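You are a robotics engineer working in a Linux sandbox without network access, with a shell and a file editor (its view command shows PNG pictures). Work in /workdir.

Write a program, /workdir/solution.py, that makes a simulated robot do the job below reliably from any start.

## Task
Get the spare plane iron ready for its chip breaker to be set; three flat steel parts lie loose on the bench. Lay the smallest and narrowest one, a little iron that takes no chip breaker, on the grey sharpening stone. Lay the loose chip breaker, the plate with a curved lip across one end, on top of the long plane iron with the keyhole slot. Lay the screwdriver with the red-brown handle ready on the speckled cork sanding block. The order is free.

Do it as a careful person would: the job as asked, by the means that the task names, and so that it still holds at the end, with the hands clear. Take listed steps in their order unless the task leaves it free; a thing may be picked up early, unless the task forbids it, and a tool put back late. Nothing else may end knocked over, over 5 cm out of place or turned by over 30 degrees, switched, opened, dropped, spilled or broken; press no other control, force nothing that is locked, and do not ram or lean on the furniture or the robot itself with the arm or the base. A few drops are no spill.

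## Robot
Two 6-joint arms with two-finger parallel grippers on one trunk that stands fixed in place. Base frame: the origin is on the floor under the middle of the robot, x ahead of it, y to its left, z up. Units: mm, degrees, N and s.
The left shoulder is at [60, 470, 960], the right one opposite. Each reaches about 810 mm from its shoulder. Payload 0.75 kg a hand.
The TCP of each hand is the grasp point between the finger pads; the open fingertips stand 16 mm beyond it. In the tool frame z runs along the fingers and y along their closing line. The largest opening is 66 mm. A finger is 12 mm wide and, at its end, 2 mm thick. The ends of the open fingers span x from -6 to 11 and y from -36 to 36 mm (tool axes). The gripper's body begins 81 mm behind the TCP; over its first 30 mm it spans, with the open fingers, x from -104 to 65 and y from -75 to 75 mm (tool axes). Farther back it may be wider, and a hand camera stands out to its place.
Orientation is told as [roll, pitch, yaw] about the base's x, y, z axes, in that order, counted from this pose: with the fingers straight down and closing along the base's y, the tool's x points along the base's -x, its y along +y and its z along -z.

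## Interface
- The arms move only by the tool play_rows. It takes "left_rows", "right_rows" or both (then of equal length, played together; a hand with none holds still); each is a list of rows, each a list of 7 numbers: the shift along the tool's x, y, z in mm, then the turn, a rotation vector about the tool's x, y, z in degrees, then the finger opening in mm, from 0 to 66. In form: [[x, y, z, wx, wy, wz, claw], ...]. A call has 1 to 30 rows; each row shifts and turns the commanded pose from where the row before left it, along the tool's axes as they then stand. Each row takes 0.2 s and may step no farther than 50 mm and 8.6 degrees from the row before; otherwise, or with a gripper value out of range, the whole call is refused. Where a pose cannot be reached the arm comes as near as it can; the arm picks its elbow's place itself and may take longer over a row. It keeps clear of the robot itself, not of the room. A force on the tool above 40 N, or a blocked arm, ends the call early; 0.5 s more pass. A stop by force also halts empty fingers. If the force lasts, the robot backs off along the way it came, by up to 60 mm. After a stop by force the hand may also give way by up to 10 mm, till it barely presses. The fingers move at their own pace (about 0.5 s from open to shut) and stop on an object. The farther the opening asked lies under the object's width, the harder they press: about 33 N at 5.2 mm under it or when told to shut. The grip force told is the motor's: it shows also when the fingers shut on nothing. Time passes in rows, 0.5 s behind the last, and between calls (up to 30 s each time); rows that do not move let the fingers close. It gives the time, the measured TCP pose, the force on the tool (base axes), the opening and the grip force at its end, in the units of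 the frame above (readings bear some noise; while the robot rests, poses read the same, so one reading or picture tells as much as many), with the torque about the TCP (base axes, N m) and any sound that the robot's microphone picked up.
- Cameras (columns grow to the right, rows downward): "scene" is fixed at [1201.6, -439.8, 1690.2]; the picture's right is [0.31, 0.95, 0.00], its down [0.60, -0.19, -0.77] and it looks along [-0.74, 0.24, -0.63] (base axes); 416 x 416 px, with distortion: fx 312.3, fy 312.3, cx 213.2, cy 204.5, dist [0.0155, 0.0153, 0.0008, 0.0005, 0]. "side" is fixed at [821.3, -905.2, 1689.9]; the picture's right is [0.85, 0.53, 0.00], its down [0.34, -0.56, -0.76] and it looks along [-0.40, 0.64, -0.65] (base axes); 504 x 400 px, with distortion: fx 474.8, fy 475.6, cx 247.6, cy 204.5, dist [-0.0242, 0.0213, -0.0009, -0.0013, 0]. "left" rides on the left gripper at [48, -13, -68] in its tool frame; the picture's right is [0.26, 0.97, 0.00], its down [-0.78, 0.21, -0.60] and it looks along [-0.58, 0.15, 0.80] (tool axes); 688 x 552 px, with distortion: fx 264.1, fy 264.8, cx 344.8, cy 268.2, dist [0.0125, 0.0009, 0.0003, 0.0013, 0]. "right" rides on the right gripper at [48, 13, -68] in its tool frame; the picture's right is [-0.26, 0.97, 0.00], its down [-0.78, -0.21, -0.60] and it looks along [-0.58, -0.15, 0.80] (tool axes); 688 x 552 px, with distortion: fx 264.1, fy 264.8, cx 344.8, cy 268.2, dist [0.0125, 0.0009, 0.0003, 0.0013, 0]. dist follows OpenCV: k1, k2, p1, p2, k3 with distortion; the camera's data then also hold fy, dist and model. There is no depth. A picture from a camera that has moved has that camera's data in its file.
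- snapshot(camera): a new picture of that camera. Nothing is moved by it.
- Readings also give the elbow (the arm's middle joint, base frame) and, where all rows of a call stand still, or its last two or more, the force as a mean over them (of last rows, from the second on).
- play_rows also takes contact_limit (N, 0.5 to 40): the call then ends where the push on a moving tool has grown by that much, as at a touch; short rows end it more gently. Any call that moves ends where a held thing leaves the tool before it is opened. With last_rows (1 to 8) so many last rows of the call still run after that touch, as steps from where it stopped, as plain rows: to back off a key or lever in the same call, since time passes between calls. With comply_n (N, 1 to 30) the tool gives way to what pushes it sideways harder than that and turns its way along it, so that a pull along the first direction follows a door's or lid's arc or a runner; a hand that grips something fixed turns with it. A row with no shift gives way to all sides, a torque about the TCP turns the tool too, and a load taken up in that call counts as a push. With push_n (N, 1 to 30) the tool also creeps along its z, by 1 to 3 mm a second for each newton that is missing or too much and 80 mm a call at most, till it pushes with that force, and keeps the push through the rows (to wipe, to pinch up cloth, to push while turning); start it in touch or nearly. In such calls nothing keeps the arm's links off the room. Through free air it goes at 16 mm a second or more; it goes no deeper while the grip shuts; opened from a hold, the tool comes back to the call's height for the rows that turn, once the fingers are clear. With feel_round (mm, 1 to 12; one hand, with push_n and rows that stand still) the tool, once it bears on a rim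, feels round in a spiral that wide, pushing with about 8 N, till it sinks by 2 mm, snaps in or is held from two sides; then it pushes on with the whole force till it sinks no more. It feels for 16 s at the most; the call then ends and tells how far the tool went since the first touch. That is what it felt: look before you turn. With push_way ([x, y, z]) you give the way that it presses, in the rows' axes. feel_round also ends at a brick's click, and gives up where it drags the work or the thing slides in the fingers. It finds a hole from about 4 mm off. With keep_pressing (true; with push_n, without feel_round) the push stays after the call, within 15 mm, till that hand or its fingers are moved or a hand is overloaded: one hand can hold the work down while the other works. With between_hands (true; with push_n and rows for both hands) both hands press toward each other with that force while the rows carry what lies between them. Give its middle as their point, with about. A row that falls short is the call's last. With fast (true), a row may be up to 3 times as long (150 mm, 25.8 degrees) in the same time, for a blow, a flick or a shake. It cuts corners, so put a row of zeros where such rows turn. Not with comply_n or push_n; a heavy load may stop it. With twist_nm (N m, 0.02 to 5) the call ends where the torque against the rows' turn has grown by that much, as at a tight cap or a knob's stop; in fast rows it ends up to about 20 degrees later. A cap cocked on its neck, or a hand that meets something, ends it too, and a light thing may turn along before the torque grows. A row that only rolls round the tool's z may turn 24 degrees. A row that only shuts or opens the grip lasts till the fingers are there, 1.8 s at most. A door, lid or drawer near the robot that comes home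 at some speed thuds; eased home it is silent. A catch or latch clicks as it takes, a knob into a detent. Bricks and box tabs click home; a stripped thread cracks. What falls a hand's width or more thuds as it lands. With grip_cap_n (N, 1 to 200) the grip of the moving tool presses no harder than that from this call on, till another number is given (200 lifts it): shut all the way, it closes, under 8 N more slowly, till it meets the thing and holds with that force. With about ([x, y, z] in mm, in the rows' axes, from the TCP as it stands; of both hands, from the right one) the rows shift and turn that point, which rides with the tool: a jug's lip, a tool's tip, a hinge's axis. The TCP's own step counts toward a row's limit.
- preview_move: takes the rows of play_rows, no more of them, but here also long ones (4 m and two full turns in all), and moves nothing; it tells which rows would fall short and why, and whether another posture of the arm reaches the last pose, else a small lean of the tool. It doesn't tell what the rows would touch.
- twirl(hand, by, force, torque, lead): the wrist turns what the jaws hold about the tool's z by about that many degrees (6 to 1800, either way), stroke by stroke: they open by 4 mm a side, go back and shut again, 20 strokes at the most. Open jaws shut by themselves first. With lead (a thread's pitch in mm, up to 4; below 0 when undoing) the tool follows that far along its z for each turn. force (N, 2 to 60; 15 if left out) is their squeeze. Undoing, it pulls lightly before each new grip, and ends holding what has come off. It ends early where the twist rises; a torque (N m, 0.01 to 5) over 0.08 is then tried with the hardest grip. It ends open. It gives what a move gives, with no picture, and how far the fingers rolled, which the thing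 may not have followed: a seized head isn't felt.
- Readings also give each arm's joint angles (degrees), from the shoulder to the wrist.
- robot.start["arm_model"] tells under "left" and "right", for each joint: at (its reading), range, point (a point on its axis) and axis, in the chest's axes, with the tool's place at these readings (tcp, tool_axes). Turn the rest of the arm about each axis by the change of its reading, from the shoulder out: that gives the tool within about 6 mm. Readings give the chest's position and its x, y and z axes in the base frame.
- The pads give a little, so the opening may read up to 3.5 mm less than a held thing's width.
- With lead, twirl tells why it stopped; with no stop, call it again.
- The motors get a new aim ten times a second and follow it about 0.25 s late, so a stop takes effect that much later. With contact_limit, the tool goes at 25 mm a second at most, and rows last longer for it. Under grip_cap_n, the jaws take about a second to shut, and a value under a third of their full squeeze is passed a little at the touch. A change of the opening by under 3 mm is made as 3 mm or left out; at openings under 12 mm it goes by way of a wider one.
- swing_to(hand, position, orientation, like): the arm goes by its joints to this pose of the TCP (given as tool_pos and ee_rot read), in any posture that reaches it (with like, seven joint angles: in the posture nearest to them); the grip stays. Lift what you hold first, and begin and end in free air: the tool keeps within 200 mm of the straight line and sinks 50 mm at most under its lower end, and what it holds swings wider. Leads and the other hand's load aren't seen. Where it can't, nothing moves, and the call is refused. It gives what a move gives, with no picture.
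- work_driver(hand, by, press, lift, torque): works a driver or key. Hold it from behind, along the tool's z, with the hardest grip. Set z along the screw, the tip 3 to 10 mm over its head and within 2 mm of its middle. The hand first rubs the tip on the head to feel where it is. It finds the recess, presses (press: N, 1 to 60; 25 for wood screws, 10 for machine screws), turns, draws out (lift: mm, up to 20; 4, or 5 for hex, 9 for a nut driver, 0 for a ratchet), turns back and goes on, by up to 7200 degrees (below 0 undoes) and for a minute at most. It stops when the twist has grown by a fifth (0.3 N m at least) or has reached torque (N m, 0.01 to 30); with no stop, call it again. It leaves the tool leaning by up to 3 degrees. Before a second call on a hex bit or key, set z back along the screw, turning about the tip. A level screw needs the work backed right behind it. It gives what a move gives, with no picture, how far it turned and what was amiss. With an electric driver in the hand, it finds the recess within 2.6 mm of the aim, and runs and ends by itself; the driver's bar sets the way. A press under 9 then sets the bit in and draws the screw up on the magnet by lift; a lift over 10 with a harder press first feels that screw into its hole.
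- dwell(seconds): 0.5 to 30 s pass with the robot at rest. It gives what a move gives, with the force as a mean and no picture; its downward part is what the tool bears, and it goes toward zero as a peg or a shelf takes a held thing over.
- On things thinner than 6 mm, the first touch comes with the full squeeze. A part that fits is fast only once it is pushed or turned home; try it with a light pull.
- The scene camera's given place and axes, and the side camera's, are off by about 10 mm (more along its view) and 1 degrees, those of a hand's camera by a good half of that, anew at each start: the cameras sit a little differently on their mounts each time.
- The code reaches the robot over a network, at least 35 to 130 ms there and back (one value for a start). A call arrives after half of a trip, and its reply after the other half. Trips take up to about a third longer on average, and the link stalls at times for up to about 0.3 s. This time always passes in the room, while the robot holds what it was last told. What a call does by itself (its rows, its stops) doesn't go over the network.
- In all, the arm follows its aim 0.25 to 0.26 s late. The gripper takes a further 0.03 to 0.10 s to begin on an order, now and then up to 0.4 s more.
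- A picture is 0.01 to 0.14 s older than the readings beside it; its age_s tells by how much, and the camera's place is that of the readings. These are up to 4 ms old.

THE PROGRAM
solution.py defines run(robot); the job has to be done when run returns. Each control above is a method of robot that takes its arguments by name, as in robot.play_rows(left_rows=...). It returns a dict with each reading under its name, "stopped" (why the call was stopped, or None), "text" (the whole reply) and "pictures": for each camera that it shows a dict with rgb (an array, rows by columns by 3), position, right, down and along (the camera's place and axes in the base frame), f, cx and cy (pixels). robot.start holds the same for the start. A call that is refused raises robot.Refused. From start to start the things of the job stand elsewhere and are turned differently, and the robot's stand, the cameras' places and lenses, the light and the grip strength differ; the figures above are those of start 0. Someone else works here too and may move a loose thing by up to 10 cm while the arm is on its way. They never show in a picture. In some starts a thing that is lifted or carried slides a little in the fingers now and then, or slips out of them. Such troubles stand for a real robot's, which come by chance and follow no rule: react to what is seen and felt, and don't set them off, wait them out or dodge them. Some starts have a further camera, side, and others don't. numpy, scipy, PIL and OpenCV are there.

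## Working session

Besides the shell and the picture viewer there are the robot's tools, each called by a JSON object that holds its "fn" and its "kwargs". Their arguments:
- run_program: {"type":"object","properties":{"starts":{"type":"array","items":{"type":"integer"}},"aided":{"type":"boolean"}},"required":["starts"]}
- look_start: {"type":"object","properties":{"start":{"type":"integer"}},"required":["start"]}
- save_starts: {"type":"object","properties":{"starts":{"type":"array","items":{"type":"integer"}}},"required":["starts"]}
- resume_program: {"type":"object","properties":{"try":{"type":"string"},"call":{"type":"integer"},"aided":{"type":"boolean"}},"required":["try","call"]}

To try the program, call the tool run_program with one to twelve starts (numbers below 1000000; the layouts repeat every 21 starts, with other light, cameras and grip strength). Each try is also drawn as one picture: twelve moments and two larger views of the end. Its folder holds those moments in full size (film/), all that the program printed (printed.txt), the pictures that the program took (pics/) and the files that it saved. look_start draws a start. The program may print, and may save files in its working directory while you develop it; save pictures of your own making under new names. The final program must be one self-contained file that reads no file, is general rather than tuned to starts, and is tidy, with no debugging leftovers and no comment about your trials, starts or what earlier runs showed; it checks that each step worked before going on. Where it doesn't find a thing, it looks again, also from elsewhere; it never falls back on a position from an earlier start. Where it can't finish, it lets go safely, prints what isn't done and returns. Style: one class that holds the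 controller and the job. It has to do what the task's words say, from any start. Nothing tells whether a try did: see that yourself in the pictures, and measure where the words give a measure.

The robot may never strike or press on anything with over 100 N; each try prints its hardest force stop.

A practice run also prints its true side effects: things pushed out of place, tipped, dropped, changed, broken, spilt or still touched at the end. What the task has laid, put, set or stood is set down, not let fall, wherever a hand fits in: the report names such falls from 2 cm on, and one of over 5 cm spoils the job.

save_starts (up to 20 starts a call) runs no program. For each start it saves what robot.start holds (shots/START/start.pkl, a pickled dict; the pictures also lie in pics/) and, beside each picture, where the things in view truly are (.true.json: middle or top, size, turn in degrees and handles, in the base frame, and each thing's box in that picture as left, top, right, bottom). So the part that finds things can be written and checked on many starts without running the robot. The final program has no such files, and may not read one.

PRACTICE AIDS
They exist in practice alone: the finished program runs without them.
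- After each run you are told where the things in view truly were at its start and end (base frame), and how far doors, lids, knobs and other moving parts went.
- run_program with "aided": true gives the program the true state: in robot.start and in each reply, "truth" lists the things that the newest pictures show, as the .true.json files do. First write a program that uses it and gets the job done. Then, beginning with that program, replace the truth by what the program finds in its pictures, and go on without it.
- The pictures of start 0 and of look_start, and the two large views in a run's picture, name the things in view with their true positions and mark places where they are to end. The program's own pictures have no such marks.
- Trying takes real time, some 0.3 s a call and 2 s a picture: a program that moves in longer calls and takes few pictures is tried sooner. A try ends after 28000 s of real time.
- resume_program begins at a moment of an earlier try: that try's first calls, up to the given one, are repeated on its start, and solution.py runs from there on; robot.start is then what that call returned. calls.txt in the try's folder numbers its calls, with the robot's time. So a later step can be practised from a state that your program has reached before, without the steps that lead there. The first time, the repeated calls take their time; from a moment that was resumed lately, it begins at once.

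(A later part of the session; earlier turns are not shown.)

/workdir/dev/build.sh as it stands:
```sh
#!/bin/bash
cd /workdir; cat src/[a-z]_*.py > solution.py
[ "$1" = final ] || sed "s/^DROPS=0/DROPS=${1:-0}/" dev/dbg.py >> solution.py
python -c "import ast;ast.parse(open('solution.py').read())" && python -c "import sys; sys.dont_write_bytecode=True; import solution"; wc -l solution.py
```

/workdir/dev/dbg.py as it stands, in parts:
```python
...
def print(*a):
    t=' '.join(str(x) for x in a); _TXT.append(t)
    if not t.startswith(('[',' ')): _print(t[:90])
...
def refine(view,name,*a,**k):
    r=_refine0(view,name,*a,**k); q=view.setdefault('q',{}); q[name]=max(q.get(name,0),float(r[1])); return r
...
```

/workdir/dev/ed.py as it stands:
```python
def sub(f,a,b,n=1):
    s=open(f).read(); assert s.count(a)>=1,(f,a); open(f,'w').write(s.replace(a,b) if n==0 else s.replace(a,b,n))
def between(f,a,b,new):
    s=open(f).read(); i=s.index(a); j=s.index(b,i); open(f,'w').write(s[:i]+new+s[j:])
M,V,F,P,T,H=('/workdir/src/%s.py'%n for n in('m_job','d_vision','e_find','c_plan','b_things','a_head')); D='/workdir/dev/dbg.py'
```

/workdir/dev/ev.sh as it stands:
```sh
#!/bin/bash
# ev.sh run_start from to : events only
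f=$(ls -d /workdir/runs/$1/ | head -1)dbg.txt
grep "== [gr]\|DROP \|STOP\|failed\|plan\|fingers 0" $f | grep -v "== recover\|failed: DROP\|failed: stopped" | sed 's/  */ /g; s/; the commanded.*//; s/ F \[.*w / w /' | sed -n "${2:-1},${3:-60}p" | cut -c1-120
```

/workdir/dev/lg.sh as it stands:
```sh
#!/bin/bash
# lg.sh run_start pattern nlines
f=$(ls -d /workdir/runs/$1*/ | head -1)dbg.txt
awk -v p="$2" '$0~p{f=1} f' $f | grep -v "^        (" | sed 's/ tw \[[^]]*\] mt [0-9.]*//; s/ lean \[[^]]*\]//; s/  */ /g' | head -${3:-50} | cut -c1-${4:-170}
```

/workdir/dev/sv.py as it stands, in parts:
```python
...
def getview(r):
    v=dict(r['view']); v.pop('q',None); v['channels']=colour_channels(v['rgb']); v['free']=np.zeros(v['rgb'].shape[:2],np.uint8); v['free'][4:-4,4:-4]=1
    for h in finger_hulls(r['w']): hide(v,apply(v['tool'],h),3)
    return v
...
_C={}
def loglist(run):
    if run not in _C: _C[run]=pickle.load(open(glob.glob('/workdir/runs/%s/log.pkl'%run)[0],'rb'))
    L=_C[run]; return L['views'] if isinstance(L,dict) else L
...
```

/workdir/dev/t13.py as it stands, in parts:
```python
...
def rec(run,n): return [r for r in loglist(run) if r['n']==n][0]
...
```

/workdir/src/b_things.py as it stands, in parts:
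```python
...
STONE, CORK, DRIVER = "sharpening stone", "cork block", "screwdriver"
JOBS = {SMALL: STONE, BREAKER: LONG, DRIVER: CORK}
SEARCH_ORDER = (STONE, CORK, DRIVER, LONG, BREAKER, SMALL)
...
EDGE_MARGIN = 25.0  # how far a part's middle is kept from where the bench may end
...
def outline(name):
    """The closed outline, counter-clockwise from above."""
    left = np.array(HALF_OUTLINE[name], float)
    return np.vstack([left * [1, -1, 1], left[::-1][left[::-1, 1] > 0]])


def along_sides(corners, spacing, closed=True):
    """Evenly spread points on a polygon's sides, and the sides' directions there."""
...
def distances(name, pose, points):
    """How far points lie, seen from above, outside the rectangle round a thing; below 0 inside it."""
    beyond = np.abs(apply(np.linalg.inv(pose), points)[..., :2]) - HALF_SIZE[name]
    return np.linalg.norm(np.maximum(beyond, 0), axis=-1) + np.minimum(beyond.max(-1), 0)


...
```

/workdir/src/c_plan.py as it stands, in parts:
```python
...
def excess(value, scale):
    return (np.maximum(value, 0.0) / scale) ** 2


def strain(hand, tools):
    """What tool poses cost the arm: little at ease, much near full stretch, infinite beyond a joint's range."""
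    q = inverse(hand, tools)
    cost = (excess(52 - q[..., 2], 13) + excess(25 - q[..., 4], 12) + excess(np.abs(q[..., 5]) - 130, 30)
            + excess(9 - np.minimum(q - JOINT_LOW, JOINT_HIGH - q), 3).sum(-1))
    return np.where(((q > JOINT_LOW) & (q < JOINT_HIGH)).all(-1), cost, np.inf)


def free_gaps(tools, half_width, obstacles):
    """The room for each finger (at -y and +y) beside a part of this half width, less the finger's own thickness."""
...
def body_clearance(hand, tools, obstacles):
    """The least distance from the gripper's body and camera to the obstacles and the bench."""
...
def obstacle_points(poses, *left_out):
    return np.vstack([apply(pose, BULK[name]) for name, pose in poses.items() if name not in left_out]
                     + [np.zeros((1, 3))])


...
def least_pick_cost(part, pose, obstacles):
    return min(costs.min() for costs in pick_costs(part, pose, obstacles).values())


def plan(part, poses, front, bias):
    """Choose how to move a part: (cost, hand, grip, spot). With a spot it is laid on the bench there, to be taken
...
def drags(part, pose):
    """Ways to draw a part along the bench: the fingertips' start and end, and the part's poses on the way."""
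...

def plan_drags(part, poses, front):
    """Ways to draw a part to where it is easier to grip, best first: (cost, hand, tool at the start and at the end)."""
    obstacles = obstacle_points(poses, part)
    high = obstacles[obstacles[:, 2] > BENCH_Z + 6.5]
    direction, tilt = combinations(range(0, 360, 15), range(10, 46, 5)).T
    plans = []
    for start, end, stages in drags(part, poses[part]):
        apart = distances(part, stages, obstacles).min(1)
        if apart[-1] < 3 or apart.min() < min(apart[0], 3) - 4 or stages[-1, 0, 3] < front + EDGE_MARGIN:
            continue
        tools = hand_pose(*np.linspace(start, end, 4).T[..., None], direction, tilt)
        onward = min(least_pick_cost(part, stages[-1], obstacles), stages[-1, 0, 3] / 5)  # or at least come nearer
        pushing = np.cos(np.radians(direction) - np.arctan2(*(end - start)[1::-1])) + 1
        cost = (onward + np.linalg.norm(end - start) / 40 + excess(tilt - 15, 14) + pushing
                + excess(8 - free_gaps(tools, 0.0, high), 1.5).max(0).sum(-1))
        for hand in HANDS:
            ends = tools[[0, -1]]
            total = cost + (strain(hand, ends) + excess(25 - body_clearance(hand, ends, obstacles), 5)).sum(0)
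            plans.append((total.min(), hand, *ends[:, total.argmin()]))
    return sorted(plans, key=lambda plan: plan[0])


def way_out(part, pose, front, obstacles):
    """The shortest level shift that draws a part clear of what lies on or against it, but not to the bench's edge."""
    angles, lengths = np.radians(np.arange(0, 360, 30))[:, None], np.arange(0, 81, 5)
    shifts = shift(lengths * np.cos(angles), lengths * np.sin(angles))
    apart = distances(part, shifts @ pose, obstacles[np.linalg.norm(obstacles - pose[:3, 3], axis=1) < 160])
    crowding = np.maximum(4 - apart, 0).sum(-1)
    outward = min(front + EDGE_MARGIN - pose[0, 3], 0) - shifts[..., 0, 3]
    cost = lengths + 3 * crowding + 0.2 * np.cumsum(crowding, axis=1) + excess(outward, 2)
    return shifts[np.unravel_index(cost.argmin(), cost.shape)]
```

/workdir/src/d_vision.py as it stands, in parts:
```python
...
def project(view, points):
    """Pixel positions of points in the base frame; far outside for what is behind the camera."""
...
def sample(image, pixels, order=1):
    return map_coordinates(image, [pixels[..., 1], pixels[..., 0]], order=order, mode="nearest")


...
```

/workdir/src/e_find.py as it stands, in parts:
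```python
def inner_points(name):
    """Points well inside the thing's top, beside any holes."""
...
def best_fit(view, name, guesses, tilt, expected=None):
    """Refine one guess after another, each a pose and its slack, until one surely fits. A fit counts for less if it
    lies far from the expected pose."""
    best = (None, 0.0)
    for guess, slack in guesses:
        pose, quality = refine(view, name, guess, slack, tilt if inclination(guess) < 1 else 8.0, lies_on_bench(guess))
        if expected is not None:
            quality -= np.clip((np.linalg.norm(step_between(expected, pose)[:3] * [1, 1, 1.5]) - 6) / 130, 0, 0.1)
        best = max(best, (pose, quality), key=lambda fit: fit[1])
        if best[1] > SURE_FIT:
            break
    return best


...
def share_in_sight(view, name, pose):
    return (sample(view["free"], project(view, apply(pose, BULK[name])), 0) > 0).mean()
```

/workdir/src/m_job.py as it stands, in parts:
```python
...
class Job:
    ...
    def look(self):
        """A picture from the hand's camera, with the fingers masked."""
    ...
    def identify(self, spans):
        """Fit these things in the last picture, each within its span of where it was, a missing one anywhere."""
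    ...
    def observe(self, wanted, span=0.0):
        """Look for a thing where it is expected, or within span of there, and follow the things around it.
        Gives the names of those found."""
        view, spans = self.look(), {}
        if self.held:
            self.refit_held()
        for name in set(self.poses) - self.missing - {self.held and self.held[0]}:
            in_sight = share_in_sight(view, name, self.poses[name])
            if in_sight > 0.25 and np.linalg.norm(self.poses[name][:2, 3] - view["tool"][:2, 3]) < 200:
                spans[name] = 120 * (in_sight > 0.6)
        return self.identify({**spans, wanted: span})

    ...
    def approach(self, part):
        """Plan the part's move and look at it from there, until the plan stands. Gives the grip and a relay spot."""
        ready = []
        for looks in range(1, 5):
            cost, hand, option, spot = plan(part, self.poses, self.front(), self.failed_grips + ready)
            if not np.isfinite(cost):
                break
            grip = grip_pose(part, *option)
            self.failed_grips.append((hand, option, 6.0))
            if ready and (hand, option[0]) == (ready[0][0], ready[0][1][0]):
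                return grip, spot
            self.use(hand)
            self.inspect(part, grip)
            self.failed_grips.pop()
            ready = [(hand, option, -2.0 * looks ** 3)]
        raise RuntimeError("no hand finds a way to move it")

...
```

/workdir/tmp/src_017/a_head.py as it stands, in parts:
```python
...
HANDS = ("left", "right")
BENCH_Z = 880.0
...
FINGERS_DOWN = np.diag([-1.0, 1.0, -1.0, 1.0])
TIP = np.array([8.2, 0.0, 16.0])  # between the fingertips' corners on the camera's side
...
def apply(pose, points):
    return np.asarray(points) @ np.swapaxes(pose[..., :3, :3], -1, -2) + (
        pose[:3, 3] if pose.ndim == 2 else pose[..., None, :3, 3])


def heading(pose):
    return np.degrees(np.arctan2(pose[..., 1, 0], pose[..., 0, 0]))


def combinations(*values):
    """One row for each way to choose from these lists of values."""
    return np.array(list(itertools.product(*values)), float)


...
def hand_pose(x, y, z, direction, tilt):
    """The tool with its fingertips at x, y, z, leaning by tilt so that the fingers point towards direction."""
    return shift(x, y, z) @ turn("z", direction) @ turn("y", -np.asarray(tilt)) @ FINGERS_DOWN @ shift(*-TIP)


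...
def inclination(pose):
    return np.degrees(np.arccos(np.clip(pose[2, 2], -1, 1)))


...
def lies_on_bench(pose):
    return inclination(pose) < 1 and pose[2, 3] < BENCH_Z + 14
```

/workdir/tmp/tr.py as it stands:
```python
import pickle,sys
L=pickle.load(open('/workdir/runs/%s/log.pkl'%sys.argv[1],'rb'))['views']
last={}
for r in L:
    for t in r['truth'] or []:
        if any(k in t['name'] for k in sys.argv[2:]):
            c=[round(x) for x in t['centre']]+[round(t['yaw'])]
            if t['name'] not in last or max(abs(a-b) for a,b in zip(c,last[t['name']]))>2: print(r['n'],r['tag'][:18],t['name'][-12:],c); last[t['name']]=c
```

```bash
cd /workdir; dev/lg.sh 021_start74 "DROP" 75 150 | grep -v "^ [cl][hoi][itn]"; python tmp/tr.py 021_start74 screwdriver sanding; for s in 72 63 84 85; do echo; python tmp/tr.py 021_start$s sanding; done
```

```text
[ 32 48.3] DROP screwdriver l tip [689.7 237.3 919.8] dir -32 F [-9.9 4.3 -8.9] w 30.4
transfer failed: DROP
[ 34 50.4] == recover 
[ 35 51.6] == survey 
[ 37 54.8] see l tip [ 381.2 199.6 1147.7] dir -18 F [ -2.5 2.2 -10.9] w 66.1
 cork bloc q1.00 at [650.8 176.9 878.7 59.5] d [-1.2 -0.6 -1.7 -0.2]
 screwdriv q0.87 at [727.2 220.1 880. 151.8] d [-2.1 -4.1 -0. 2.4]
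 plan drag 71.0 left [685.4 214.1 888. ] [658.4 343.9 888. ] -15 40
[ 37 54.8] == inspect screwdriver
[ 39 65.9] see l tip [650.2 224.4 945.7] dir -15 F [-13.8 6.7 -1.2] w 66.1
 cork bloc q0.91 at [651.7 174.6 877.5 59.1] d [-1.5 -2. -1.2 -0.4]
 screwdriv q0.90 at [723.3 218.5 881.9 151.6] d [ 2.7 3.2 1.9 -0.2]
[ 42 70.7] settle [ 1.3 1.5 -1.1] -> [ 0.3 -0. 1.1] [-0.2 0.3 -0.2] 2
[ 46 82.6] == survey 
[ 48 85.8] see l tip [ 380.5 199.5 1146. ] dir -18 F [-17.1 16.1 -17.8] w 66.1
[ 51 95.2] see r tip [ 380.7 -201.2 1146.5] dir 18 F [-13. -13.2 -14.8] w 66.1
 sharpenin q0.99 at [ 582.4 -168.4 883.6 -0.3] d [ 2.5 1.1 -3.5 0. ]
[ 54 101.7] see l tip [ 280.3 289.7 1139.6] dir -5 F [ -8.4 9.4 -13. ] w 66.1
 screwdriv q0.79 at [726.4 235. 875.5 105.9] d [-80.4 85.3 -4.5 -45.7]
 plan screwdriver inf left [ 0. 5. -10.] None
transfer failed: no hand finds a way to move it
[ 54 101.7] == recover 
[ 55 108.0] == survey 
 plan drag 9.2 left [737.9 286. 883.5] [625.7 294.1 888. ] -15 40
[ 55 108.0] == inspect screwdriver
[ 57 115.7] see l tip [705. 281.9 940.9] dir -15 F [-3.2 1.4 4.1] w 66.1
 screwdriv q0.87 at [720.4 233.9 878.2 109.7] d [0.5 6.1 2.7 3.9]
[ 61 121.3] settle [ 0.6 0.6 -4. ] -> [ 0. -0.1 0. ] [-0.2 0.6 -0.2] 3
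[ 64 131.0] == survey 
[ 66 134.0] see l tip [ 379.4 200.9 1144.4] dir -18 F [-17.1 14.6 -18.2] w 66.1
[ 69 144.0] see r tip [ 380.8 -200.3 1146. ] dir 18 F [-14. -12.9 -14.8] w 66.1
 sharpenin q1.00 at [ 583.5 -168.8 882.4 -0.5] d [ 1. -0.1 -1.2 -0.1]
[ 72 150.2] see l tip [ 279.6 289. 1139.1] dir -5 F [ -8.8 8.4 -13.3] w 66.1
[ 75 160.3] see r tip [ 281.1 -291.6 1143.8] dir 5 F [ -6.7 -6.4 -11. ] w 66.1
 sharpenin q1.00 at [ 582.3 -172.1 883.5 -0.5] d [-1.1 -3.4 1.2 -0. ]
 screwdriv q0.80 at [ 602.6 -206.6 918. -4. ] d [-448.2 178.4 -68.6 -108.6]
 plan screwdriver inf left [ 0. 5. -10.] None
transfer failed: no hand finds a way to move it
[ 75 160.3] == recover 
[ 76 164.0] == survey 
 plan screwdriver inf left [ 0. 5. -10.] None
transfer failed: no hand finds a way to move it
[ 76 164.0] == recover 
[ 77 165.4] == survey 
 plan screwdriver inf left [ 0. 5. -10.] None
transfer failed: no hand finds a way to move it
[ 77 165.4] == recover 
[ 78 166.7] == survey 
 plan screwdriver inf left [ 0. 5. -10.] None
transfer failed: no hand finds a way to move it
[ 78 166.7] == recover 
[ 79 168.0] == survey 
 plan screwdriver inf left [ 0. 5. -10.] None
transfer failed: no hand finds a way to move it
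[ 79 168.0] == recover 
[ 80 169.4] == survey 
 plan screwdriver inf left [ 0. 5. -10.] None
transfer failed: no hand finds a way to move it
[ 80 169.4] == recover 
[ 81 170.7] == survey 
 plan screwdriver inf left [ 0. 5. -10.] None
transfer failed: no hand finds a way to move it
4 survey   screwdriver [508, 289, 890, 85]
4 survey  anding block [650, 177, 895, -121]
30 aim   screwdriver [600, 253, 962, 109]
37 survey   screwdriver [723, 221, 890, 61]
48 survey   screwdriver [718, 237, 890, 21]
48 survey  anding block [627, 304, 895, -119]
66 survey   screwdriver [616, 282, 890, 20]
66 survey  anding block [553, 317, 895, -79]

4 survey  anding block [650, 238, 895, 17]
77 survey  anding block [623, 186, 895, 25]

4 survey  anding block [538, 89, 895, -171]
53 survey  anding block [543, 71, 895, -168]
93 survey  anding block [554, 71, 895, -169]

4 survey  anding block [538, 89, 895, -171]
54 survey  anding block [543, 77, 895, -163]
114 survey  anding block [550, 62, 895, -155]

4 survey  anding block [584, 78, 895, 167]
101 grasp screwdriver anding block [588, 83, 895, 162]
139 survey  anding block [573, 80, 895, 167]
201 inspect screwdrive anding block [571, 76, 895, 169]
```

```bash
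cd /workdir; dev/ev.sh 021_start72 1 40; cat > dev/t44.py <<'E'
from t13 import *
from sv import _C
R={'bench':[],'on':[]}
for f in sorted(glob.glob('/workdir/runs/0[12][0-9]_start*/log.pkl')):
    run=f.split('/')[3]
    if int(run[:3])<15: continue
    for r in loglist(run):
        if DRIVER in r['found'] and not r['held']:
            pose=r['found'][DRIVER]; T=[t for t in r['truth'] or [] if 'screwdriver' in t['name']]
            if not T or np.linalg.norm(pose[:2,3]-T[0]['centre'][:2])>25: continue
            if T[0]['centre'][2]<894 and len(R['bench'])>300: continue
            view=getview(r); name=DRIVER
            points, directions = along_sides(outline(name), 5.0)
            inside, around = (project(view, apply(pose, p)) for p in (inner_points(name), points + 9 * np.cross(directions, [0, 0, 1])))
            inside, around = (p[sample(view["free"], p, 0) > 0] for p in (inside, around))
            if min(len(inside),len(around))<6: continue
            c=view['channels'][2]; R['on' if T[0]['centre'][2]>894 else 'bench'].append(np.median(sample(c,inside))-np.median(sample(c,around)))
    _C.clear()
for k,v in R.items(): print(k,len(v),np.percentile(v,[0,1,2,5,10,50,90]))
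E
cd dev; python t44.py
```

```text
 plan screwdriver 2.2 left [180. 25. 10.] None
 plan screwdriver 0.2 left [180. 25. 10.] None
[ 10 18.2] == grasp screwdriver
[ 19 26.8] fingers 0.0 l tip [479.3 413.3 884.6] dir 76 w 30.7
[ 26 35.7] DROP screwdriver l tip [617.6 278. 915.3] dir 17 w 30.7
 plan screwdriver 14.0 left [180. 25. 20.] None
 plan screwdriver 15.4 left [180. 15. 20.] None
[ 33 46.7] == grasp screwdriver
[ 65 81.8] fingers 0.0 l tip [610.8 303.2 882.4] dir -5 w 30.7
[ 72 89.2] DROP screwdriver l tip [621.1 283. 917.2] dir 23 w 30.7
 plan screwdriver 12.0 left [180. 20. 20.] None
 plan screwdriver 1.4 left [180. 25. 10.] None
[ 85 116.0] == grasp screwdriver
[ 93 124.8] fingers 0.0 l tip [645.5 295.7 882.2] dir 14 w 30.7
bench 301 [0.19 0.22 0.24 0.25 0.28 0.35 0.38]
on 61 [0.25 0.25 0.26 0.26 0.27 0.32 0.35]
```

```bash
cd /workdir/dev; python - <<'E'
from ed import *
sub(F,"""        pose, quality = refine(view, name, guess, slack, tilt if inclination(guess) < 1 else 8.0, lies_on_bench(guess))
""","""        lean = tilt if inclination(guess) < 1 else 8.0
        pose, quality = refine(view, name, guess, slack, lean, name == DRIVER or lies_on_bench(guess))
""")
sub(M,"""            self.look()
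            self.identify({name: 120 * (name in self.missing) for name in SEARCH_ORDER})
""","""            view = self.look()
            self.identify({name: 120 * (name in self.missing or share_in_sight(view, name, self.poses[name]) > 0.6)
                           for name in SEARCH_ORDER})
""")
sub(M,"""        raise RuntimeError("no hand finds a way to move it")""","""        self.missing |= {part, JOBS[part]}
        raise RuntimeError("no hand finds a way to move it")""")
between(P,"def plan_drags(","def way_out(",'''def plan_drags(part, poses, front):
    """Ways to draw a part to where it is easier to grip, best first: (cost, hand, tool at the start and at the end)."""
    obstacles = obstacle_points(poses, part)
    high = obstacles[obstacles[:, 2] > BENCH_Z + 6.5]
    direction, tilt = combinations(range(0, 360, 15), range(10, 46, 5)).T
    plans = []
    for start, end, stages in drags(part, poses[part]):
        apart, track = distances(part, stages, obstacles).min(1), np.linspace(start, end, 5)
        if (apart[-1] < 3 or apart.min() < min(apart[0], 3) - 4 or stages[-1, 0, 3] < front + EDGE_MARGIN
                or any(distances(name, poses[name], track).min() < 5 for name in set(poses) & {CORK, STONE})):
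            continue
        tools = hand_pose(*track.T[..., None], direction, tilt)
        gaps = free_gaps(tools, 0.0, high).min((0, 2))
        onward = min(least_pick_cost(part, stages[-1], obstacles), stages[-1, 0, 3] / 5)  # or at least come nearer
        pushing = np.cos(np.radians(direction) - np.arctan2(*(end - start)[1::-1])) + 1
        cost = onward + np.linalg.norm(end - start) / 40 + excess(tilt - 15, 14) + pushing + excess(8 - gaps, 1.5)
        for hand in HANDS:
            clearance = body_clearance(hand, tools, obstacles).min(0)
            total = cost + strain(hand, tools[[0, -1]]).sum(0) + excess(25 - clearance, 3.5)
            total[(gaps < 0) | (clearance < 6)] = np.inf
            plans.append((total.min(), hand, *tools[[0, -1], total.argmin()]))
    return sorted(plans, key=lambda plan: plan[0])


''')
E
cat t38.py; cat > t45.py <<'E'
from t13 import *
r=rec('021_start74',39); P=dict(r['before']); t0=time.time()
print(least_pick_cost(DRIVER,P[DRIVER],obstacle_points(P,DRIVER)),plan(DRIVER,P,460,[])[:3])
for c,h,a,b in plan_drags(DRIVER,P,460)[:6]: print('%.1f'%c,h,apply(a,TIP),apply(b,TIP),'%.0f %.0f'%(heading(a@FINGERS_DOWN),inclination(a@FINGERS_DOWN)))
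print(time.time()-t0)
E
python t45.py; python t38.py
```

```text
from t13 import *
r=rec('018_start74',133); poses=dict(r['before']); poses[SMALL]=poses[SMALL]
print({k:np.r_[p[:3,3],heading(p)].round() for k,p in poses.items()})
print({h:c.min() for h,c in pick_costs(DRIVER,poses[DRIVER],obstacle_points(poses,DRIVER)).items()})
t=time.time(); c,h,a,b=plan_drag(DRIVER,poses,465); print(time.time()-t,c,h,apply(a,TIP),apply(b,TIP),heading(a@FINGERS_DOWN),inclination(a@FINGERS_DOWN))
print(apply(np.linalg.inv(poses[DRIVER]),apply(a,TIP)),apply(np.linalg.inv(poses[DRIVER]),apply(b,TIP)))
print(apply(np.linalg.inv(poses[DRIVER])@poses[CORK],outline(CORK)))
# synthetic: the driver beside the cork, nearer to the robot
for cy,yaw in ((200,0),(200,60),(150,120),(250,90)):
  for side in (1,-1):
    for flip in (0,180):
      poses[CORK]=shift(600,cy,880)@turn('z',yaw); poses[DRIVER]=poses[CORK]@shift(0,side*47)@turn('z',flip)@shift(-25)
      pc=min(c.min() for c in pick_costs(DRIVER,poses[DRIVER],obstacle_points(poses,DRIVER)).values())
      c,h,a,b=plan_drag(DRIVER,poses,465); I=np.linalg.inv(poses[DRIVER])
      if h is None: print(cy,yaw,side,flip,'pick %.0f no drag'%pc); continue
      print(cy,yaw,side,flip,'pick %.0f drag %.0f'%(pc,c),h,apply(I,apply(a,TIP)).round(),apply(I,apply(b,TIP)).round(),(heading(I@a@FINGERS_DOWN)).round(),inclination(a@FINGERS_DOWN).round())
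221.8217294714743 (np.float64(229.12337895161247), 'left', array([180.,  35.,  20.]))
inf left [711.82 199.94 887.97] [701.12 251.34 888.  ] 0 10
inf right [711.82 199.94 887.97] [701.12 251.34 888.  ] 0 10
inf left [711.82 199.94 887.97] [697.04 270.92 888.  ] 0 10
inf right [711.82 199.94 887.97] [697.04 270.92 888.  ] 0 10
inf left [711.82 199.94 887.97] [692.97 290.5  888.  ] 0 10
inf right [711.82 199.94 887.97] [692.97 290.5  888.  ] 0 10
2.9500198364257812
{'cork block': array([699., 160., 879.,  65.]), 'screwdriver': array([ 675.,  221.,  883., -131.]), 'chip breaker': array([544., -36., 881.,  26.]), 'little iron': array([ 588., -170.,  905.,  178.]), 'sharpening stone': array([ 587., -173.,  879.,   -0.]), 'long iron': array([548., -34., 884.,  27.])}
{'left': np.float64(inf), 'right': np.float64(inf)}Traceback (most recent call last):
  File "/workdir/dev/t38.py", line 5, in <module>
    t=time.time(); c,h,a,b=plan_drag(DRIVER,poses,465); print(time.time()-t,c,h,apply(a,TIP),apply(b,TIP),heading(a@FINGERS_DOWN),inclination(a@FINGERS_DOWN))
                           ^^^^^^^^^
NameError: name 'plan_drag' is not defined. Did you mean: 'plan_drags'?
```

```bash
cd /workdir; dev/build.sh 0
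```

```text
1516 solution.py
```

{"fn": "run_program", "kwargs": {"starts": [93,95,96,101,105,92,100,86], "aided": true}}

```text
start 93: the program ran to its end; ended at 320 s after 225 calls; force stops 3, the hardest at 40 N; side effects: none; picture: runs/022_start93/film.png
truly, at the start (base frame, mm): block plane iron middle [511.0, 39.0, 881.0], turned -117.0 degrees; diamond sharpening stone middle [609.0, -159.0, 893.0], turned -87.0 degrees; spare chip breaker middle [490.0, 173.0, 888.0], turned 0.0 degrees; spare iron middle [554.0, -32.0, 881.0], turned -63.0 degrees; chip breaker screwdriver middle [487.0, 450.0, 890.0], turned 165.0 degrees; sanding block middle [650.0, 238.0, 895.0], turned 17.0 degrees; beeswax block middle [610.0, 450.0, 891.0], turned 70.0 degrees
truly, at the end (base frame, mm): block plane iron middle [602.0, -150.0, 907.0], turned 93.0 degrees; diamond sharpening stone middle [609.0, -159.0, 893.0], turned -87.0 degrees; spare chip breaker middle [550.0, -37.0, 891.0], turned -63.0 degrees; spare iron middle [555.0, -33.0, 881.0], turned -63.0 degrees; chip breaker screwdriver middle [673.0, 240.0, 920.0], turned 97.0 degrees; sanding block middle [652.0, 240.0, 895.0], turned 16.0 degrees; smoothing plane cam lever middle [562.0, -438.0, 988.0], turned to -0.0 degrees (shut 0.0, open 95.0); smoothing plane iron middle [558.0, -459.0, 950.0], turned -8.0 degrees; smoothing plane lever cap middle [555.0, -485.0, 939.0], turned -8.0 degrees; smoothing plane chip breaker middle [555.0, -483.0, 932.0], turned -8.0 degrees; smoothing plane middle [557.0, -466.0, 942.0], turned -8.0 degrees; smoothing plane depth wheel middle [560.0, -446.0, 914.0], turned to 60.0 degrees (shut -120.0, open 240.0); jack plane cam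 lever middle [663.0, -415.0, 988.0], turned to -0.0 degrees (shut 0.0, open 95.0); beeswax block middle [610.0, 450.0, 891.0], turned 70.0 degrees; jack plane iron middle [659.0, -435.0, 950.0], turned -9.0 degrees; jack plane lever cap middle [655.0, -461.0, 939.0], turned -9.0 degrees
truly, parts that move: jack plane cam lever turns from 0 (shut) to 95 (open) degrees: -0 at the start, -0 to -0 on the way, -0 at the end; jack plane depth wheel turns from -120 (shut) to 240 (open) degrees: 60 at the start, 60 to 60 on the way, 60 at the end; spare chip breaker screw turns from 0 (shut) to 180 (open) degrees: 179.9 at the start, 177.8 to 179.9 on the way, 178.6 at the end; smoothing plane lateral lever turns from -24 (shut) to 24 (open) degrees: 0 at the start, 0 to 0 on the way, 0 at the end; smoothing plane cam lever turns from 0 (shut) to 95 (open) degrees: -0 at the start, -0 to -0 on the way, -0 at the end; smoothing plane depth wheel turns from -120 (shut) to 240 (open) degrees: 60 at the start, 60 to 60 on the way, 60 at the end; jack plane lateral lever turns from -24 (shut) to 24 (open) degrees: 0 at the start, 0 to 0 on the way, 0 at the end; short jack plane cam lever turns from 0 (shut) to 95 (open) degrees: -0 at the start, -0 to -0 on the way, -0 at the end
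transfer failed: stopped in row 6 (left hand): the held thing left the tool
transfer failed: stopped in row 6 (right hand): the held thing left the tool
transfer failed: stopped in row 3 (right hand): the force on the tool passed its limit at 
transfer failed: stopped in row 16 (right hand): the held thing left the tool
transfer failed: stopped in row 10 (right hand): the held thing left the tool
done

start 95: the program ran to its end; ended at 246 s after 162 calls; force stops 0; side effects: none; picture: runs/022_start95/film.png
truly, at the start (base frame, mm): block plane iron middle [498.0, 40.0, 881.0], turned -135.0 degrees; diamond sharpening stone middle [590.0, -170.0, 893.0], turned 90.0 degrees; spare chip breaker middle [490.0, 173.0, 888.0], turned 0.0 degrees; spare iron middle [554.0, -32.0, 881.0], turned -63.0 degrees; chip breaker screwdriver middle [508.0, 289.0, 890.0], turned 85.0 degrees; sanding block middle [650.0, 177.0, 895.0], turned -121.0 degrees; smoothing plane lateral lever middle [565.0, -415.0, 985.0], turned to 0.0 degrees (shut -24.0, open 24.0)
truly, at the end (base frame, mm): block plane iron middle [586.0, -164.0, 907.0], turned 88.0 degrees; diamond sharpening stone middle [590.0, -170.0, 893.0], turned 90.0 degrees; spare chip breaker middle [546.0, -37.0, 890.0], turned -63.0 degrees; spare iron middle [554.0, -32.0, 881.0], turned -63.0 degrees; chip breaker screwdriver middle [678.0, 192.0, 920.0], turned 101.0 degrees; sanding block middle [650.0, 177.0, 895.0], turned -121.0 degrees; smoothing plane cam lever middle [562.0, -438.0, 988.0], turned to -0.0 degrees (shut 0.0, open 95.0); smoothing plane iron middle [558.0, -459.0, 950.0], turned -8.0 degrees; smoothing plane lever cap middle [555.0, -485.0, 939.0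], turned -8.0 degrees; smoothing plane chip breaker middle [555.0, -483.0, 932.0], turned -8.0 degrees; smoothing plane middle [557.0, -466.0, 942.0], turned -8.0 degrees; smoothing plane depth wheel middle [560.0, -446.0, 914.0], turned to 60.0 degrees (shut -120.0, open 240.0); jack plane cam lever middle [663.0, -415.0, 988.0], turned to -0.0 degrees (shut 0.0, open 95.0); beeswax block middle [610.0, 450.0, 891.0], turned 70.0 degrees; jack plane iron middle [659.0, -435.0, 950.0], turned -9.0 degrees; jack plane lever cap middle [655.0, -461.0, 939.0], turned -9.0 degrees
truly, parts that move: smoothing plane lateral lever turns from -24 (shut) to 24 (open) degrees: 0 at the start, 0 to 0 on the way, 0 at the end; smoothing plane cam lever turns from 0 (shut) to 95 (open) degrees: -0 at the start, -0 to -0 on the way, -0 at the end; smoothing plane depth wheel turns from -120 (shut) to 240 (open) degrees: 60 at the start, 60 to 60 on the way, 60 at the end; jack plane depth wheel turns from -120 (shut) to 240 (open) degrees: 60 at the start, 60 to 60 on the way, 60 at the end; spare chip breaker screw turns from 0 (shut) to 180 (open) degrees: 179.9 at the start, 179.2 to 180 on the way, 180 at the end; jack plane cam lever turns from 0 (shut) to 95 (open) degrees: -0 at the start, -0 to -0 on the way, -0 at the end; jack plane lateral lever turns from -24 (shut) to 24 (open) degrees: 0 at the start, 0 to 0 on the way, 0 at the end; short jack plane depth wheel turns from -120 (shut) to 240 (open) degrees: 60 at the start, 60 to 60 on the way, 60 at the end
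done

start 96: the program ran to its end; ended at 118 s after 81 calls; force stops 0; side effects: none; picture: runs/022_start96/film.png
truly, at the start (base frame, mm): block plane iron middle [604.0, -53.0, 881.0], turned -63.0 degrees; diamond sharpening stone middle [629.0, -251.0, 893.0], turned 89.0 degrees; spare chip breaker middle [490.0, 73.0, 888.0], turned 0.0 degrees; spare iron middle [554.0, -132.0, 881.0], turned -63.0 degrees; chip breaker screwdriver middle [465.0, 333.0, 890.0], turned 124.0 degrees; sanding block middle [679.0, 155.0, 895.0], turned 7.0 degrees; spare chip breaker screw middle [490.0, 92.0, 883.0], turned to 179.9 degrees (shut 0.0, open 180.0); beeswax block middle [610.0, 350.0, 891.0], turned 70.0 degrees
truly, at the end (base frame, mm): block plane iron middle [629.0, -247.0, 907.0], turned -91.0 degrees; diamond sharpening stone middle [629.0, -251.0, 893.0], turned 89.0 degrees; spare chip breaker middle [550.0, -135.0, 891.0], turned -64.0 degrees; spare iron middle [554.0, -132.0, 881.0], turned -63.0 degrees; chip breaker screwdriver middle [694.0, 151.0, 920.0], turned 76.0 degrees; sanding block middle [679.0, 155.0, 895.0], turned 7.0 degrees; smoothing plane lateral lever middle [565.0, -515.0, 985.0], turned to 0.0 degrees (shut -24.0, open 24.0); smoothing plane cam lever middle [562.0, -538.0, 988.0], turned to -0.0 degrees (shut 0.0, open 95.0); smoothing plane iron middle [558.0, -559.0, 950.0], turned -8.0 degrees; smoothing plane depth wheel middle [560.0, -546.0, 914.0], turned to 60.0 degrees (shut -120.0, open 240.0); smoothing plane middle [557.0, -566.0, 942.0], turned -8.0 degrees; smoothing plane lever cap middle [555.0, -585.0, 939.0], turned -8.0 degrees; smoothing plane chip breaker middle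 [555.0, -583.0, 932.0], turned -8.0 degrees; beeswax block middle [610.0, 350.0, 891.0], turned 70.0 degrees; jack plane cam lever middle [663.0, -515.0, 988.0], turned to -0.0 degrees (shut 0.0, open 95.0); jack plane iron middle [659.0, -535.0, 950.0], turned -9.0 degrees
truly, parts that move: spare chip breaker screw turns from 0 (shut) to 180 (open) degrees: 179.9 at the start, 179.9 to 180 on the way, 180 at the end; smoothing plane lateral lever turns from -24 (shut) to 24 (open) degrees: 0 at the start, 0 to 0 on the way, 0 at the end; smoothing plane cam lever turns from 0 (shut) to 95 (open) degrees: -0 at the start, -0 to -0 on the way, -0 at the end; smoothing plane depth wheel turns from -120 (shut) to 240 (open) degrees: 60 at the start, 60 to 60 on the way, 60 at the end; jack plane cam lever turns from 0 (shut) to 95 (open) degrees: -0 at the start, -0 to -0 on the way, -0 at the end; short jack plane depth wheel turns from -120 (shut) to 240 (open) degrees: 60 at the start, 60 to 60 on the way, 60 at the end; short jack plane cam lever turns from 0 (shut) to 95 (open) degrees: -0 at the start, -0 to -0 on the way, -0 at the end; short jack plane lateral lever turns from -24 (shut) to 24 (open) degrees: 0 at the start, 0 to 0 on the way, 0 at the end
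done

start 101: the program ran to its end; ended at 419 s after 288 calls; force stops 0; side effects: none; picture: runs/022_start101/film.png
truly, at the start (base frame, mm): block plane iron middle [518.0, -10.0, 881.0], turned -128.0 degrees; diamond sharpening stone middle [540.0, -218.0, 893.0], turned 86.0 degrees; spare chip breaker middle [490.0, 123.0, 888.0], turned 0.0 degrees; spare iron middle [554.0, -82.0, 881.0], turned -63.0 degrees; chip breaker screwdriver middle [487.0, 399.0, 890.0], turned 168.0 degrees; sanding block middle [594.0, 121.0, 895.0], turned 128.0 degrees; spare chip breaker screw middle [490.0, 142.0, 883.0], turned to 179.9 degrees (shut 0.0, open 180.0); beeswax block middle [610.0, 400.0, 891.0], turned 70.0 degrees
truly, at the end (base frame, mm): block plane iron middle [539.0, -217.0, 907.0], turned 87.0 degrees; diamond sharpening stone middle [540.0, -218.0, 893.0], turned 86.0 degrees; spare chip breaker middle [545.0, -85.0, 891.0], turned -63.0 degrees; spare iron middle [554.0, -82.0, 881.0], turned -63.0 degrees; chip breaker screwdriver middle [609.0, 105.0, 920.0], turned 48.0 degrees; sanding block middle [594.0, 121.0, 895.0], turned 128.0 degrees; smoothing plane cam lever middle [562.0, -488.0, 988.0], turned to -0.0 degrees (shut 0.0, open 95.0); smoothing plane iron middle [558.0, -509.0, 950.0], turned -8.0 degrees; smoothing plane lever cap middle [555.0, -535.0, 939.0], turned -8.0 degrees; smoothing plane middle [557.0, -516.0, 942.0], turned -8.0 degrees; smoothing plane depth wheel middle [560.0, -496.0, 914.0], turned to 60.0 degrees (shut -120.0, open 240.0); smoothing plane chip breaker middle [555.0, -533.0, 932.0], turned -8.0 degrees; jack plane cam lever middle [663.0, -465.0, 988.0], turned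 to -0.0 degrees (shut 0.0, open 95.0); jack plane lateral lever middle [666.0, -442.0, 986.0], turned to 0.0 degrees (shut -24.0, open 24.0); beeswax block middle [610.0, 400.0, 891.0], turned 70.0 degrees; jack plane iron middle [659.0, -485.0, 950.0], turned -9.0 degrees
truly, parts that move: spare chip breaker screw turns from 0 (shut) to 180 (open) degrees: 179.9 at the start, 178.3 to 180 on the way, 178.3 at the end; smoothing plane cam lever turns from 0 (shut) to 95 (open) degrees: -0 at the start, -0 to -0 on the way, -0 at the end; smoothing plane depth wheel turns from -120 (shut) to 240 (open) degrees: 60 at the start, 60 to 60 on the way, 60 at the end; smoothing plane lateral lever turns from -24 (shut) to 24 (open) degrees: 0 at the start, 0 to 0 on the way, 0 at the end; jack plane cam lever turns from 0 (shut) to 95 (open) degrees: -0 at the start, -0 to -0 on the way, -0 at the end; jack plane depth wheel turns from -120 (shut) to 240 (open) degrees: 60 at the start, 60 to 60 on the way, 60 at the end; jack plane lateral lever turns from -24 (shut) to 24 (open) degrees: 0 at the start, 0 to 0 on the way, 0 at the end; short jack plane depth wheel turns from -120 (shut) to 240 (open) degrees: 60 at the start, 60 to 60 on the way, 60 at the end
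transfer failed: stopped in row 7 (left hand): the held thing left the tool
transfer failed: it isn't where it was
transfer failed: it isn't where it was
transfer failed: stopped in row 8 (left hand): the held thing left the tool
transfer failed: it has moved
transfer failed: stopped in row 9 (left hand): the held thing left the tool
transfer failed: stopped in row 7 (left hand): the held thing left the tool
done

start 105: the program ran to its end; ended at 158 s after 110 calls; force stops 0; side effects: none; picture: runs/022_start105/film.png
truly, at the start (base frame, mm): block plane iron middle [514.0, -26.0, 881.0], turned -71.0 degrees; diamond sharpening stone middle [540.0, -220.0, 893.0], turned 90.0 degrees; spare chip breaker middle [440.0, 123.0, 888.0], turned 0.0 degrees; spare iron middle [504.0, -82.0, 883.0], turned -63.0 degrees; chip breaker screwdriver middle [651.0, 264.0, 890.0], turned 88.0 degrees; sanding block middle [538.0, 89.0, 895.0], turned -171.0 degrees
truly, at the end (base frame, mm): block plane iron middle [540.0, -218.0, 907.0], turned -90.0 degrees; diamond sharpening stone middle [540.0, -220.0, 893.0], turned 90.0 degrees; spare chip breaker middle [473.0, -103.0, 891.0], turned -63.0 degrees; spare iron middle [481.0, -101.0, 881.0], turned -63.0 degrees; chip breaker screwdriver middle [564.0, 93.0, 920.0], turned 87.0 degrees; sanding block middle [540.0, 96.0, 895.0], turned -172.0 degrees; smoothing plane lateral lever middle [515.0, -465.0, 985.0], turned to 0.0 degrees (shut -24.0, open 24.0); smoothing plane cam lever middle [512.0, -488.0, 988.0], turned to -0.0 degrees (shut 0.0, open 95.0); smoothing plane iron middle [508.0, -509.0, 950.0], turned -8.0 degrees; smoothing plane lever cap middle [505.0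, -535.0, 939.0], turned -8.0 degrees; smoothing plane middle [507.0, -516.0, 942.0], turned -8.0 degrees; smoothing plane depth wheel middle [510.0, -496.0, 914.0], turned to 60.0 degrees (shut -120.0, open 240.0); smoothing plane chip breaker middle [505.0, -533.0, 932.0], turned -8.0 degrees; jack plane cam lever middle [613.0, -465.0, 988.0], turned to -0.0 degrees (shut 0.0, open 95.0); beeswax block middle [560.0, 400.0, 891.0], turned 70.0 degrees; jack plane iron middle [609.0, -485.0, 950.0], turned -9.0 degrees
truly, parts that move: smoothing plane lateral lever turns from -24 (shut) to 24 (open) degrees: 0 at the start, 0 to 0 on the way, 0 at the end; smoothing plane cam lever turns from 0 (shut) to 95 (open) degrees: -0 at the start, -0 to -0 on the way, -0 at the end; smoothing plane depth wheel turns from -120 (shut) to 240 (open) degrees: 60 at the start, 60 to 60 on the way, 60 at the end; jack plane cam lever turns from 0 (shut) to 95 (open) degrees: -0 at the start, -0 to -0 on the way, -0 at the end; spare chip breaker screw turns from 0 (shut) to 180 (open) degrees: 179.9 at the start, 179.6 to 180 on the way, 179.6 at the end; short jack plane depth wheel turns from -120 (shut) to 240 (open) degrees: 60 at the start, 60 to 60 on the way, 60 at the end; short jack plane cam lever turns from 0 (shut) to 95 (open) degrees: -0 at the start, -0 to -0 on the way, -0 at the end; short jack plane lateral lever turns from -24 (shut) to 24 (open) degrees: 0 at the start, 0 to 0 on the way, 0 at the end
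done

start 92: the program ran to its end; ended at 142 s after 102 calls; force stops 0; side effects: none; picture: runs/022_start92/film.png
truly, at the start (base frame, mm): block plane iron middle [401.0, -7.0, 881.0], turned 112.0 degrees; diamond sharpening stone middle [507.0, -146.0, 893.0], turned 89.0 degrees; spare chip breaker middle [390.0, 173.0, 888.0], turned 0.0 degrees; spare iron middle [454.0, -32.0, 883.0], turned -63.0 degrees; chip breaker screwdriver middle [352.0, 358.0, 890.0], turned 0.0 degrees; sanding block middle [542.0, 239.0, 895.0], turned 46.0 degrees; spare chip breaker screw middle [390.0, 192.0, 883.0], turned to 179.9 degrees (shut 0.0, open 180.0); beeswax block middle [510.0, 450.0, 891.0], turned 70.0 degrees; smoothing plane lateral lever middle [465.0, -415.0, 985.0], turned to 0.0 degrees (shut -24.0, open 24.0); smoothing plane cam lever middle [462.0, -438.0, 988.0], turned to -0.0 degrees (shut 0.0, open 95.0); short jack plane cam lever middle [756.0, 304.0, 985.0], turned to -0.0 degrees (shut 0.0, open 95.0); jack plane lateral lever middle [566.0, -392.0, 986.0], turned to 0.0 degrees (shut -24.0, open 24.0); short jack plane iron middle [755.0, 285.0, 946.0], turned -2.0 degrees
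truly, at the end (base frame, mm): block plane iron middle [506.0, -143.0, 907.0], turned 89.0 degrees; diamond sharpening stone middle [507.0, -146.0, 893.0], turned 89.0 degrees; spare chip breaker middle [445.0, -34.0, 891.0], turned -63.0 degrees; spare iron middle [454.0, -32.0, 881.0], turned -63.0 degrees; chip breaker screwdriver middle [561.0, 256.0, 920.0], turned 134.0 degrees; sanding block middle [542.0, 239.0, 895.0], turned 46.0 degrees; smoothing plane cam lever middle [462.0, -438.0, 988.0], turned to -0.0 degrees (shut 0.0, open 95.0); smoothing plane lateral lever middle [465.0, -415.0, 985.0], turned to 0.0 degrees (shut -24.0, open 24.0); smoothing plane iron middle [458.0, -459.0, 950.0], turned -8.0 degrees; smoothing plane lever cap middle [455.0, -485.0, 939.0], turned -8.0 degrees; smoothing plane chip breaker middle [455.0, -483.0, 932.0], turned -8.0 degrees; smoothing plane middle [457.0, -466.0, 942.0], turned -8.0 degrees; smoothing plane depth wheel middle [460.0, -446.0, 914.0], turned to 60.0 degrees (shut -120.0, open 240.0); jack plane cam lever middle [563.0, -415.0, 988.0], turned to -0.0 degrees (shut 0.0, open 95.0); jack plane lateral lever middle [566.0, -392.0, 986.0], turned to 0.0 degrees (shut -24.0, open 24.0); jack plane iron middle [559.0, -435.0, 950.0], turned -9.0 degrees
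truly, parts that move: spare chip breaker screw turns from 0 (shut) to 180 (open) degrees: 179.9 at the start, 179.9 to 179.9 on the way, 179.9 at the end; smoothing plane lateral lever turns from -24 (shut) to 24 (open) degrees: 0 at the start, 0 to 0 on the way, 0 at the end; smoothing plane cam lever turns from 0 (shut) to 95 (open) degrees: -0 at the start, -0 to -0 on the way, -0 at the end; short jack plane cam lever turns from 0 (shut) to 95 (open) degrees: -0 at the start, -0 to -0 on the way, -0 at the end; jack plane lateral lever turns from -24 (shut) to 24 (open) degrees: 0 at the start, 0 to 0 on the way, 0 at the end; smoothing plane depth wheel turns from -120 (shut) to 240 (open) degrees: 60 at the start, 60 to 60 on the way, 60 at the end; jack plane cam lever turns from 0 (shut) to 95 (open) degrees: -0 at the start, -0 to -0 on the way, -0 at the end; jack plane depth wheel turns from -120 (shut) to 240 (open) degrees: 60 at the start, 60 to 60 on the way, 60 at the end
done

start 100: the program ran to its end; ended at 156 s after 107 calls; force stops 0; side effects: none; picture: runs/022_start100/film.png
truly, at the start (base frame, mm): block plane iron middle [510.0, 30.0, 881.0], turned -59.0 degrees; diamond sharpening stone middle [559.0, -168.0, 893.0], turned 98.0 degrees; spare chip breaker middle [440.0, 173.0, 888.0], turned 0.0 degrees; spare iron middle [504.0, -32.0, 881.0], turned -63.0 degrees; chip breaker screwdriver middle [483.0, 310.0, 890.0], turned 92.0 degrees; sanding block middle [549.0, 165.0, 895.0], turned -14.0 degrees; spare chip breaker screw middle [440.0, 192.0, 883.0], turned to 179.9 degrees (shut 0.0, open 180.0); beeswax block middle [560.0, 450.0, 891.0], turned 70.0 degrees; smoothing plane lateral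 lever middle [515.0, -415.0, 985.0], turned to 0.0 degrees (shut -24.0, open 24.0); smoothing plane cam lever middle [512.0, -438.0, 988.0], turned to -0.0 degrees (shut 0.0, open 95.0)
truly, at the end (base frame, mm): block plane iron middle [558.0, -166.0, 907.0], turned -83.0 degrees; diamond sharpening stone middle [559.0, -168.0, 893.0], turned 98.0 degrees; spare chip breaker middle [496.0, -35.0, 890.0], turned -63.0 degrees; spare iron middle [504.0, -32.0, 881.0], turned -63.0 degrees; chip breaker screwdriver middle [573.0, 159.0, 920.0], turned 75.0 degrees; sanding block middle [549.0, 165.0, 895.0], turned -14.0 degrees; smoothing plane cam lever middle [512.0, -438.0, 988.0], turned to -0.0 degrees (shut 0.0, open 95.0); smoothing plane lateral lever middle [515.0, -415.0, 985.0], turned to 0.0 degrees (shut -24.0, open 24.0); smoothing plane iron middle [508.0, -459.0, 950.0], turned -8.0 degrees; smoothing plane lever cap middle [505.0, -485.0, 939.0], turned -8.0 degrees; smoothing plane chip breaker middle [505.0, -483.0, 932.0], turned -8.0 degrees; smoothing plane middle [507.0, -466.0, 942.0], turned -8.0 degrees; smoothing plane depth wheel middle [510.0, -446.0, 914.0], turned to 60.0 degrees (shut -120.0, open 240.0); jack plane cam lever middle [613.0, -415.0, 988.0], turned to -0.0 degrees (shut 0.0, open 95.0); jack plane lateral lever middle [616.0, -392.0, 986.0], turned to 0.0 degrees (shut -24.0, open 24.0); beeswax block middle [560.0, 450.0, 891.0], turned 70.0 degrees
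truly, parts that move: spare chip breaker screw turns from 0 (shut) to 180 (open) degrees: 179.9 at the start, 179.4 to 180 on the way, 179.4 at the end; smoothing plane lateral lever turns from -24 (shut) to 24 (open) degrees: 0 at the start, 0 to 0 on the way, 0 at the end; smoothing plane cam lever turns from 0 (shut) to 95 (open) degrees: -0 at the start, -0 to -0 on the way, -0 at the end; smoothing plane depth wheel turns from -120 (shut) to 240 (open) degrees: 60 at the start, 60 to 60 on the way, 60 at the end; jack plane cam lever turns from 0 (shut) to 95 (open) degrees: -0 at the start, -0 to -0 on the way, -0 at the end; jack plane depth wheel turns from -120 (shut) to 240 (open) degrees: 60 at the start, 60 to 60 on the way, 60 at the end; short jack plane depth wheel turns from -120 (shut) to 240 (open) degrees: 60 at the start, 60 to 60 on the way, 60 at the end; short jack plane cam lever turns from 0 (shut) to 95 (open) degrees: -0 at the start, -0 to -0 on the way, -0 at the end
done

start 86: the program ran to its end; ended at 196 s after 141 calls; force stops 0; side effects: none; picture: runs/022_start86/film.png
truly, at the start (base frame, mm): block plane iron middle [507.0, 119.0, 881.0], turned -2.0 degrees; diamond sharpening stone middle [511.0, -216.0, 893.0], turned -84.0 degrees; spare chip breaker middle [440.0, 123.0, 888.0], turned 0.0 degrees; spare iron middle [504.0, -82.0, 881.0], turned -63.0 degrees; chip breaker screwdriver middle [447.0, 284.0, 890.0], turned -179.0 degrees; sanding block middle [617.0, 125.0, 895.0], turned 168.0 degrees; spare chip breaker screw middle [440.0, 142.0, 883.0], turned to 179.9 degrees (shut 0.0, open 180.0); beeswax block middle [560.0, 400.0, 891.0], turned 70.0 degrees
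truly, at the end (base frame, mm): block plane iron middle [511.0, -211.0, 907.0], turned -85.0 degrees; diamond sharpening stone middle [511.0, -216.0, 893.0], turned -84.0 degrees; spare chip breaker middle [495.0, -85.0, 891.0], turned -63.0 degrees; spare iron middle [504.0, -82.0, 881.0], turned -63.0 degrees; chip breaker screwdriver middle [637.0, 123.0, 920.0], turned 69.0 degrees; sanding block middle [617.0, 125.0, 895.0], turned 168.0 degrees; smoothing plane lateral lever middle [515.0, -465.0, 985.0], turned to 0.0 degrees (shut -24.0, open 24.0); smoothing plane cam lever middle [512.0, -488.0, 988.0], turned to -0.0 degrees (shut 0.0, open 95.0); smoothing plane iron middle [508.0, -509.0, 950.0], turned -8.0 degrees; smoothing plane lever cap middle [505.0, -535.0, 939.0], turned -8.0 degrees; smoothing plane middle [507.0, -516.0, 942.0], turned -8.0 degrees; smoothing plane depth wheel middle [510.0, -496.0, 914.0], turned to 60.0 degrees (shut -120.0, open 240.0); smoothing plane chip breaker middle [505.0, -533.0, 932.0], turned -8.0 degrees; jack plane cam lever middle [613.0, -465.0, 988.0], turned to -0.0 degrees (shut 0.0, open 95.0); beeswax block middle [560.0, 400.0, 891.0], turned 70.0 degrees; jack plane iron middle [609.0, -485.0, 950.0], turned -9.0 degrees
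truly, parts that move: spare chip breaker screw turns from 0 (shut) to 180 (open) degrees: 179.9 at the start, 178.2 to 179.9 on the way, 178.3 at the end; smoothing plane lateral lever turns from -24 (shut) to 24 (open) degrees: 0 at the start, 0 to 0 on the way, 0 at the end; smoothing plane cam lever turns from 0 (shut) to 95 (open) degrees: -0 at the start, -0 to -0 on the way, -0 at the end; smoothing plane depth wheel turns from -120 (shut) to 240 (open) degrees: 60 at the start, 60 to 60 on the way, 60 at the end; jack plane cam lever turns from 0 (shut) to 95 (open) degrees: -0 at the start, -0 to -0 on the way, -0 at the end; jack plane lateral lever turns from -24 (shut) to 24 (open) degrees: 0 at the start, 0 to 0 on the way, 0 at the end; short jack plane depth wheel turns from -120 (shut) to 240 (open) degrees: 60 at the start, 60 to 60 on the way, 60 at the end; jack plane depth wheel turns from -120 (shut) to 240 (open) degrees: 60 at the start, 60 to 60 on the way, 60 at the end
done
```

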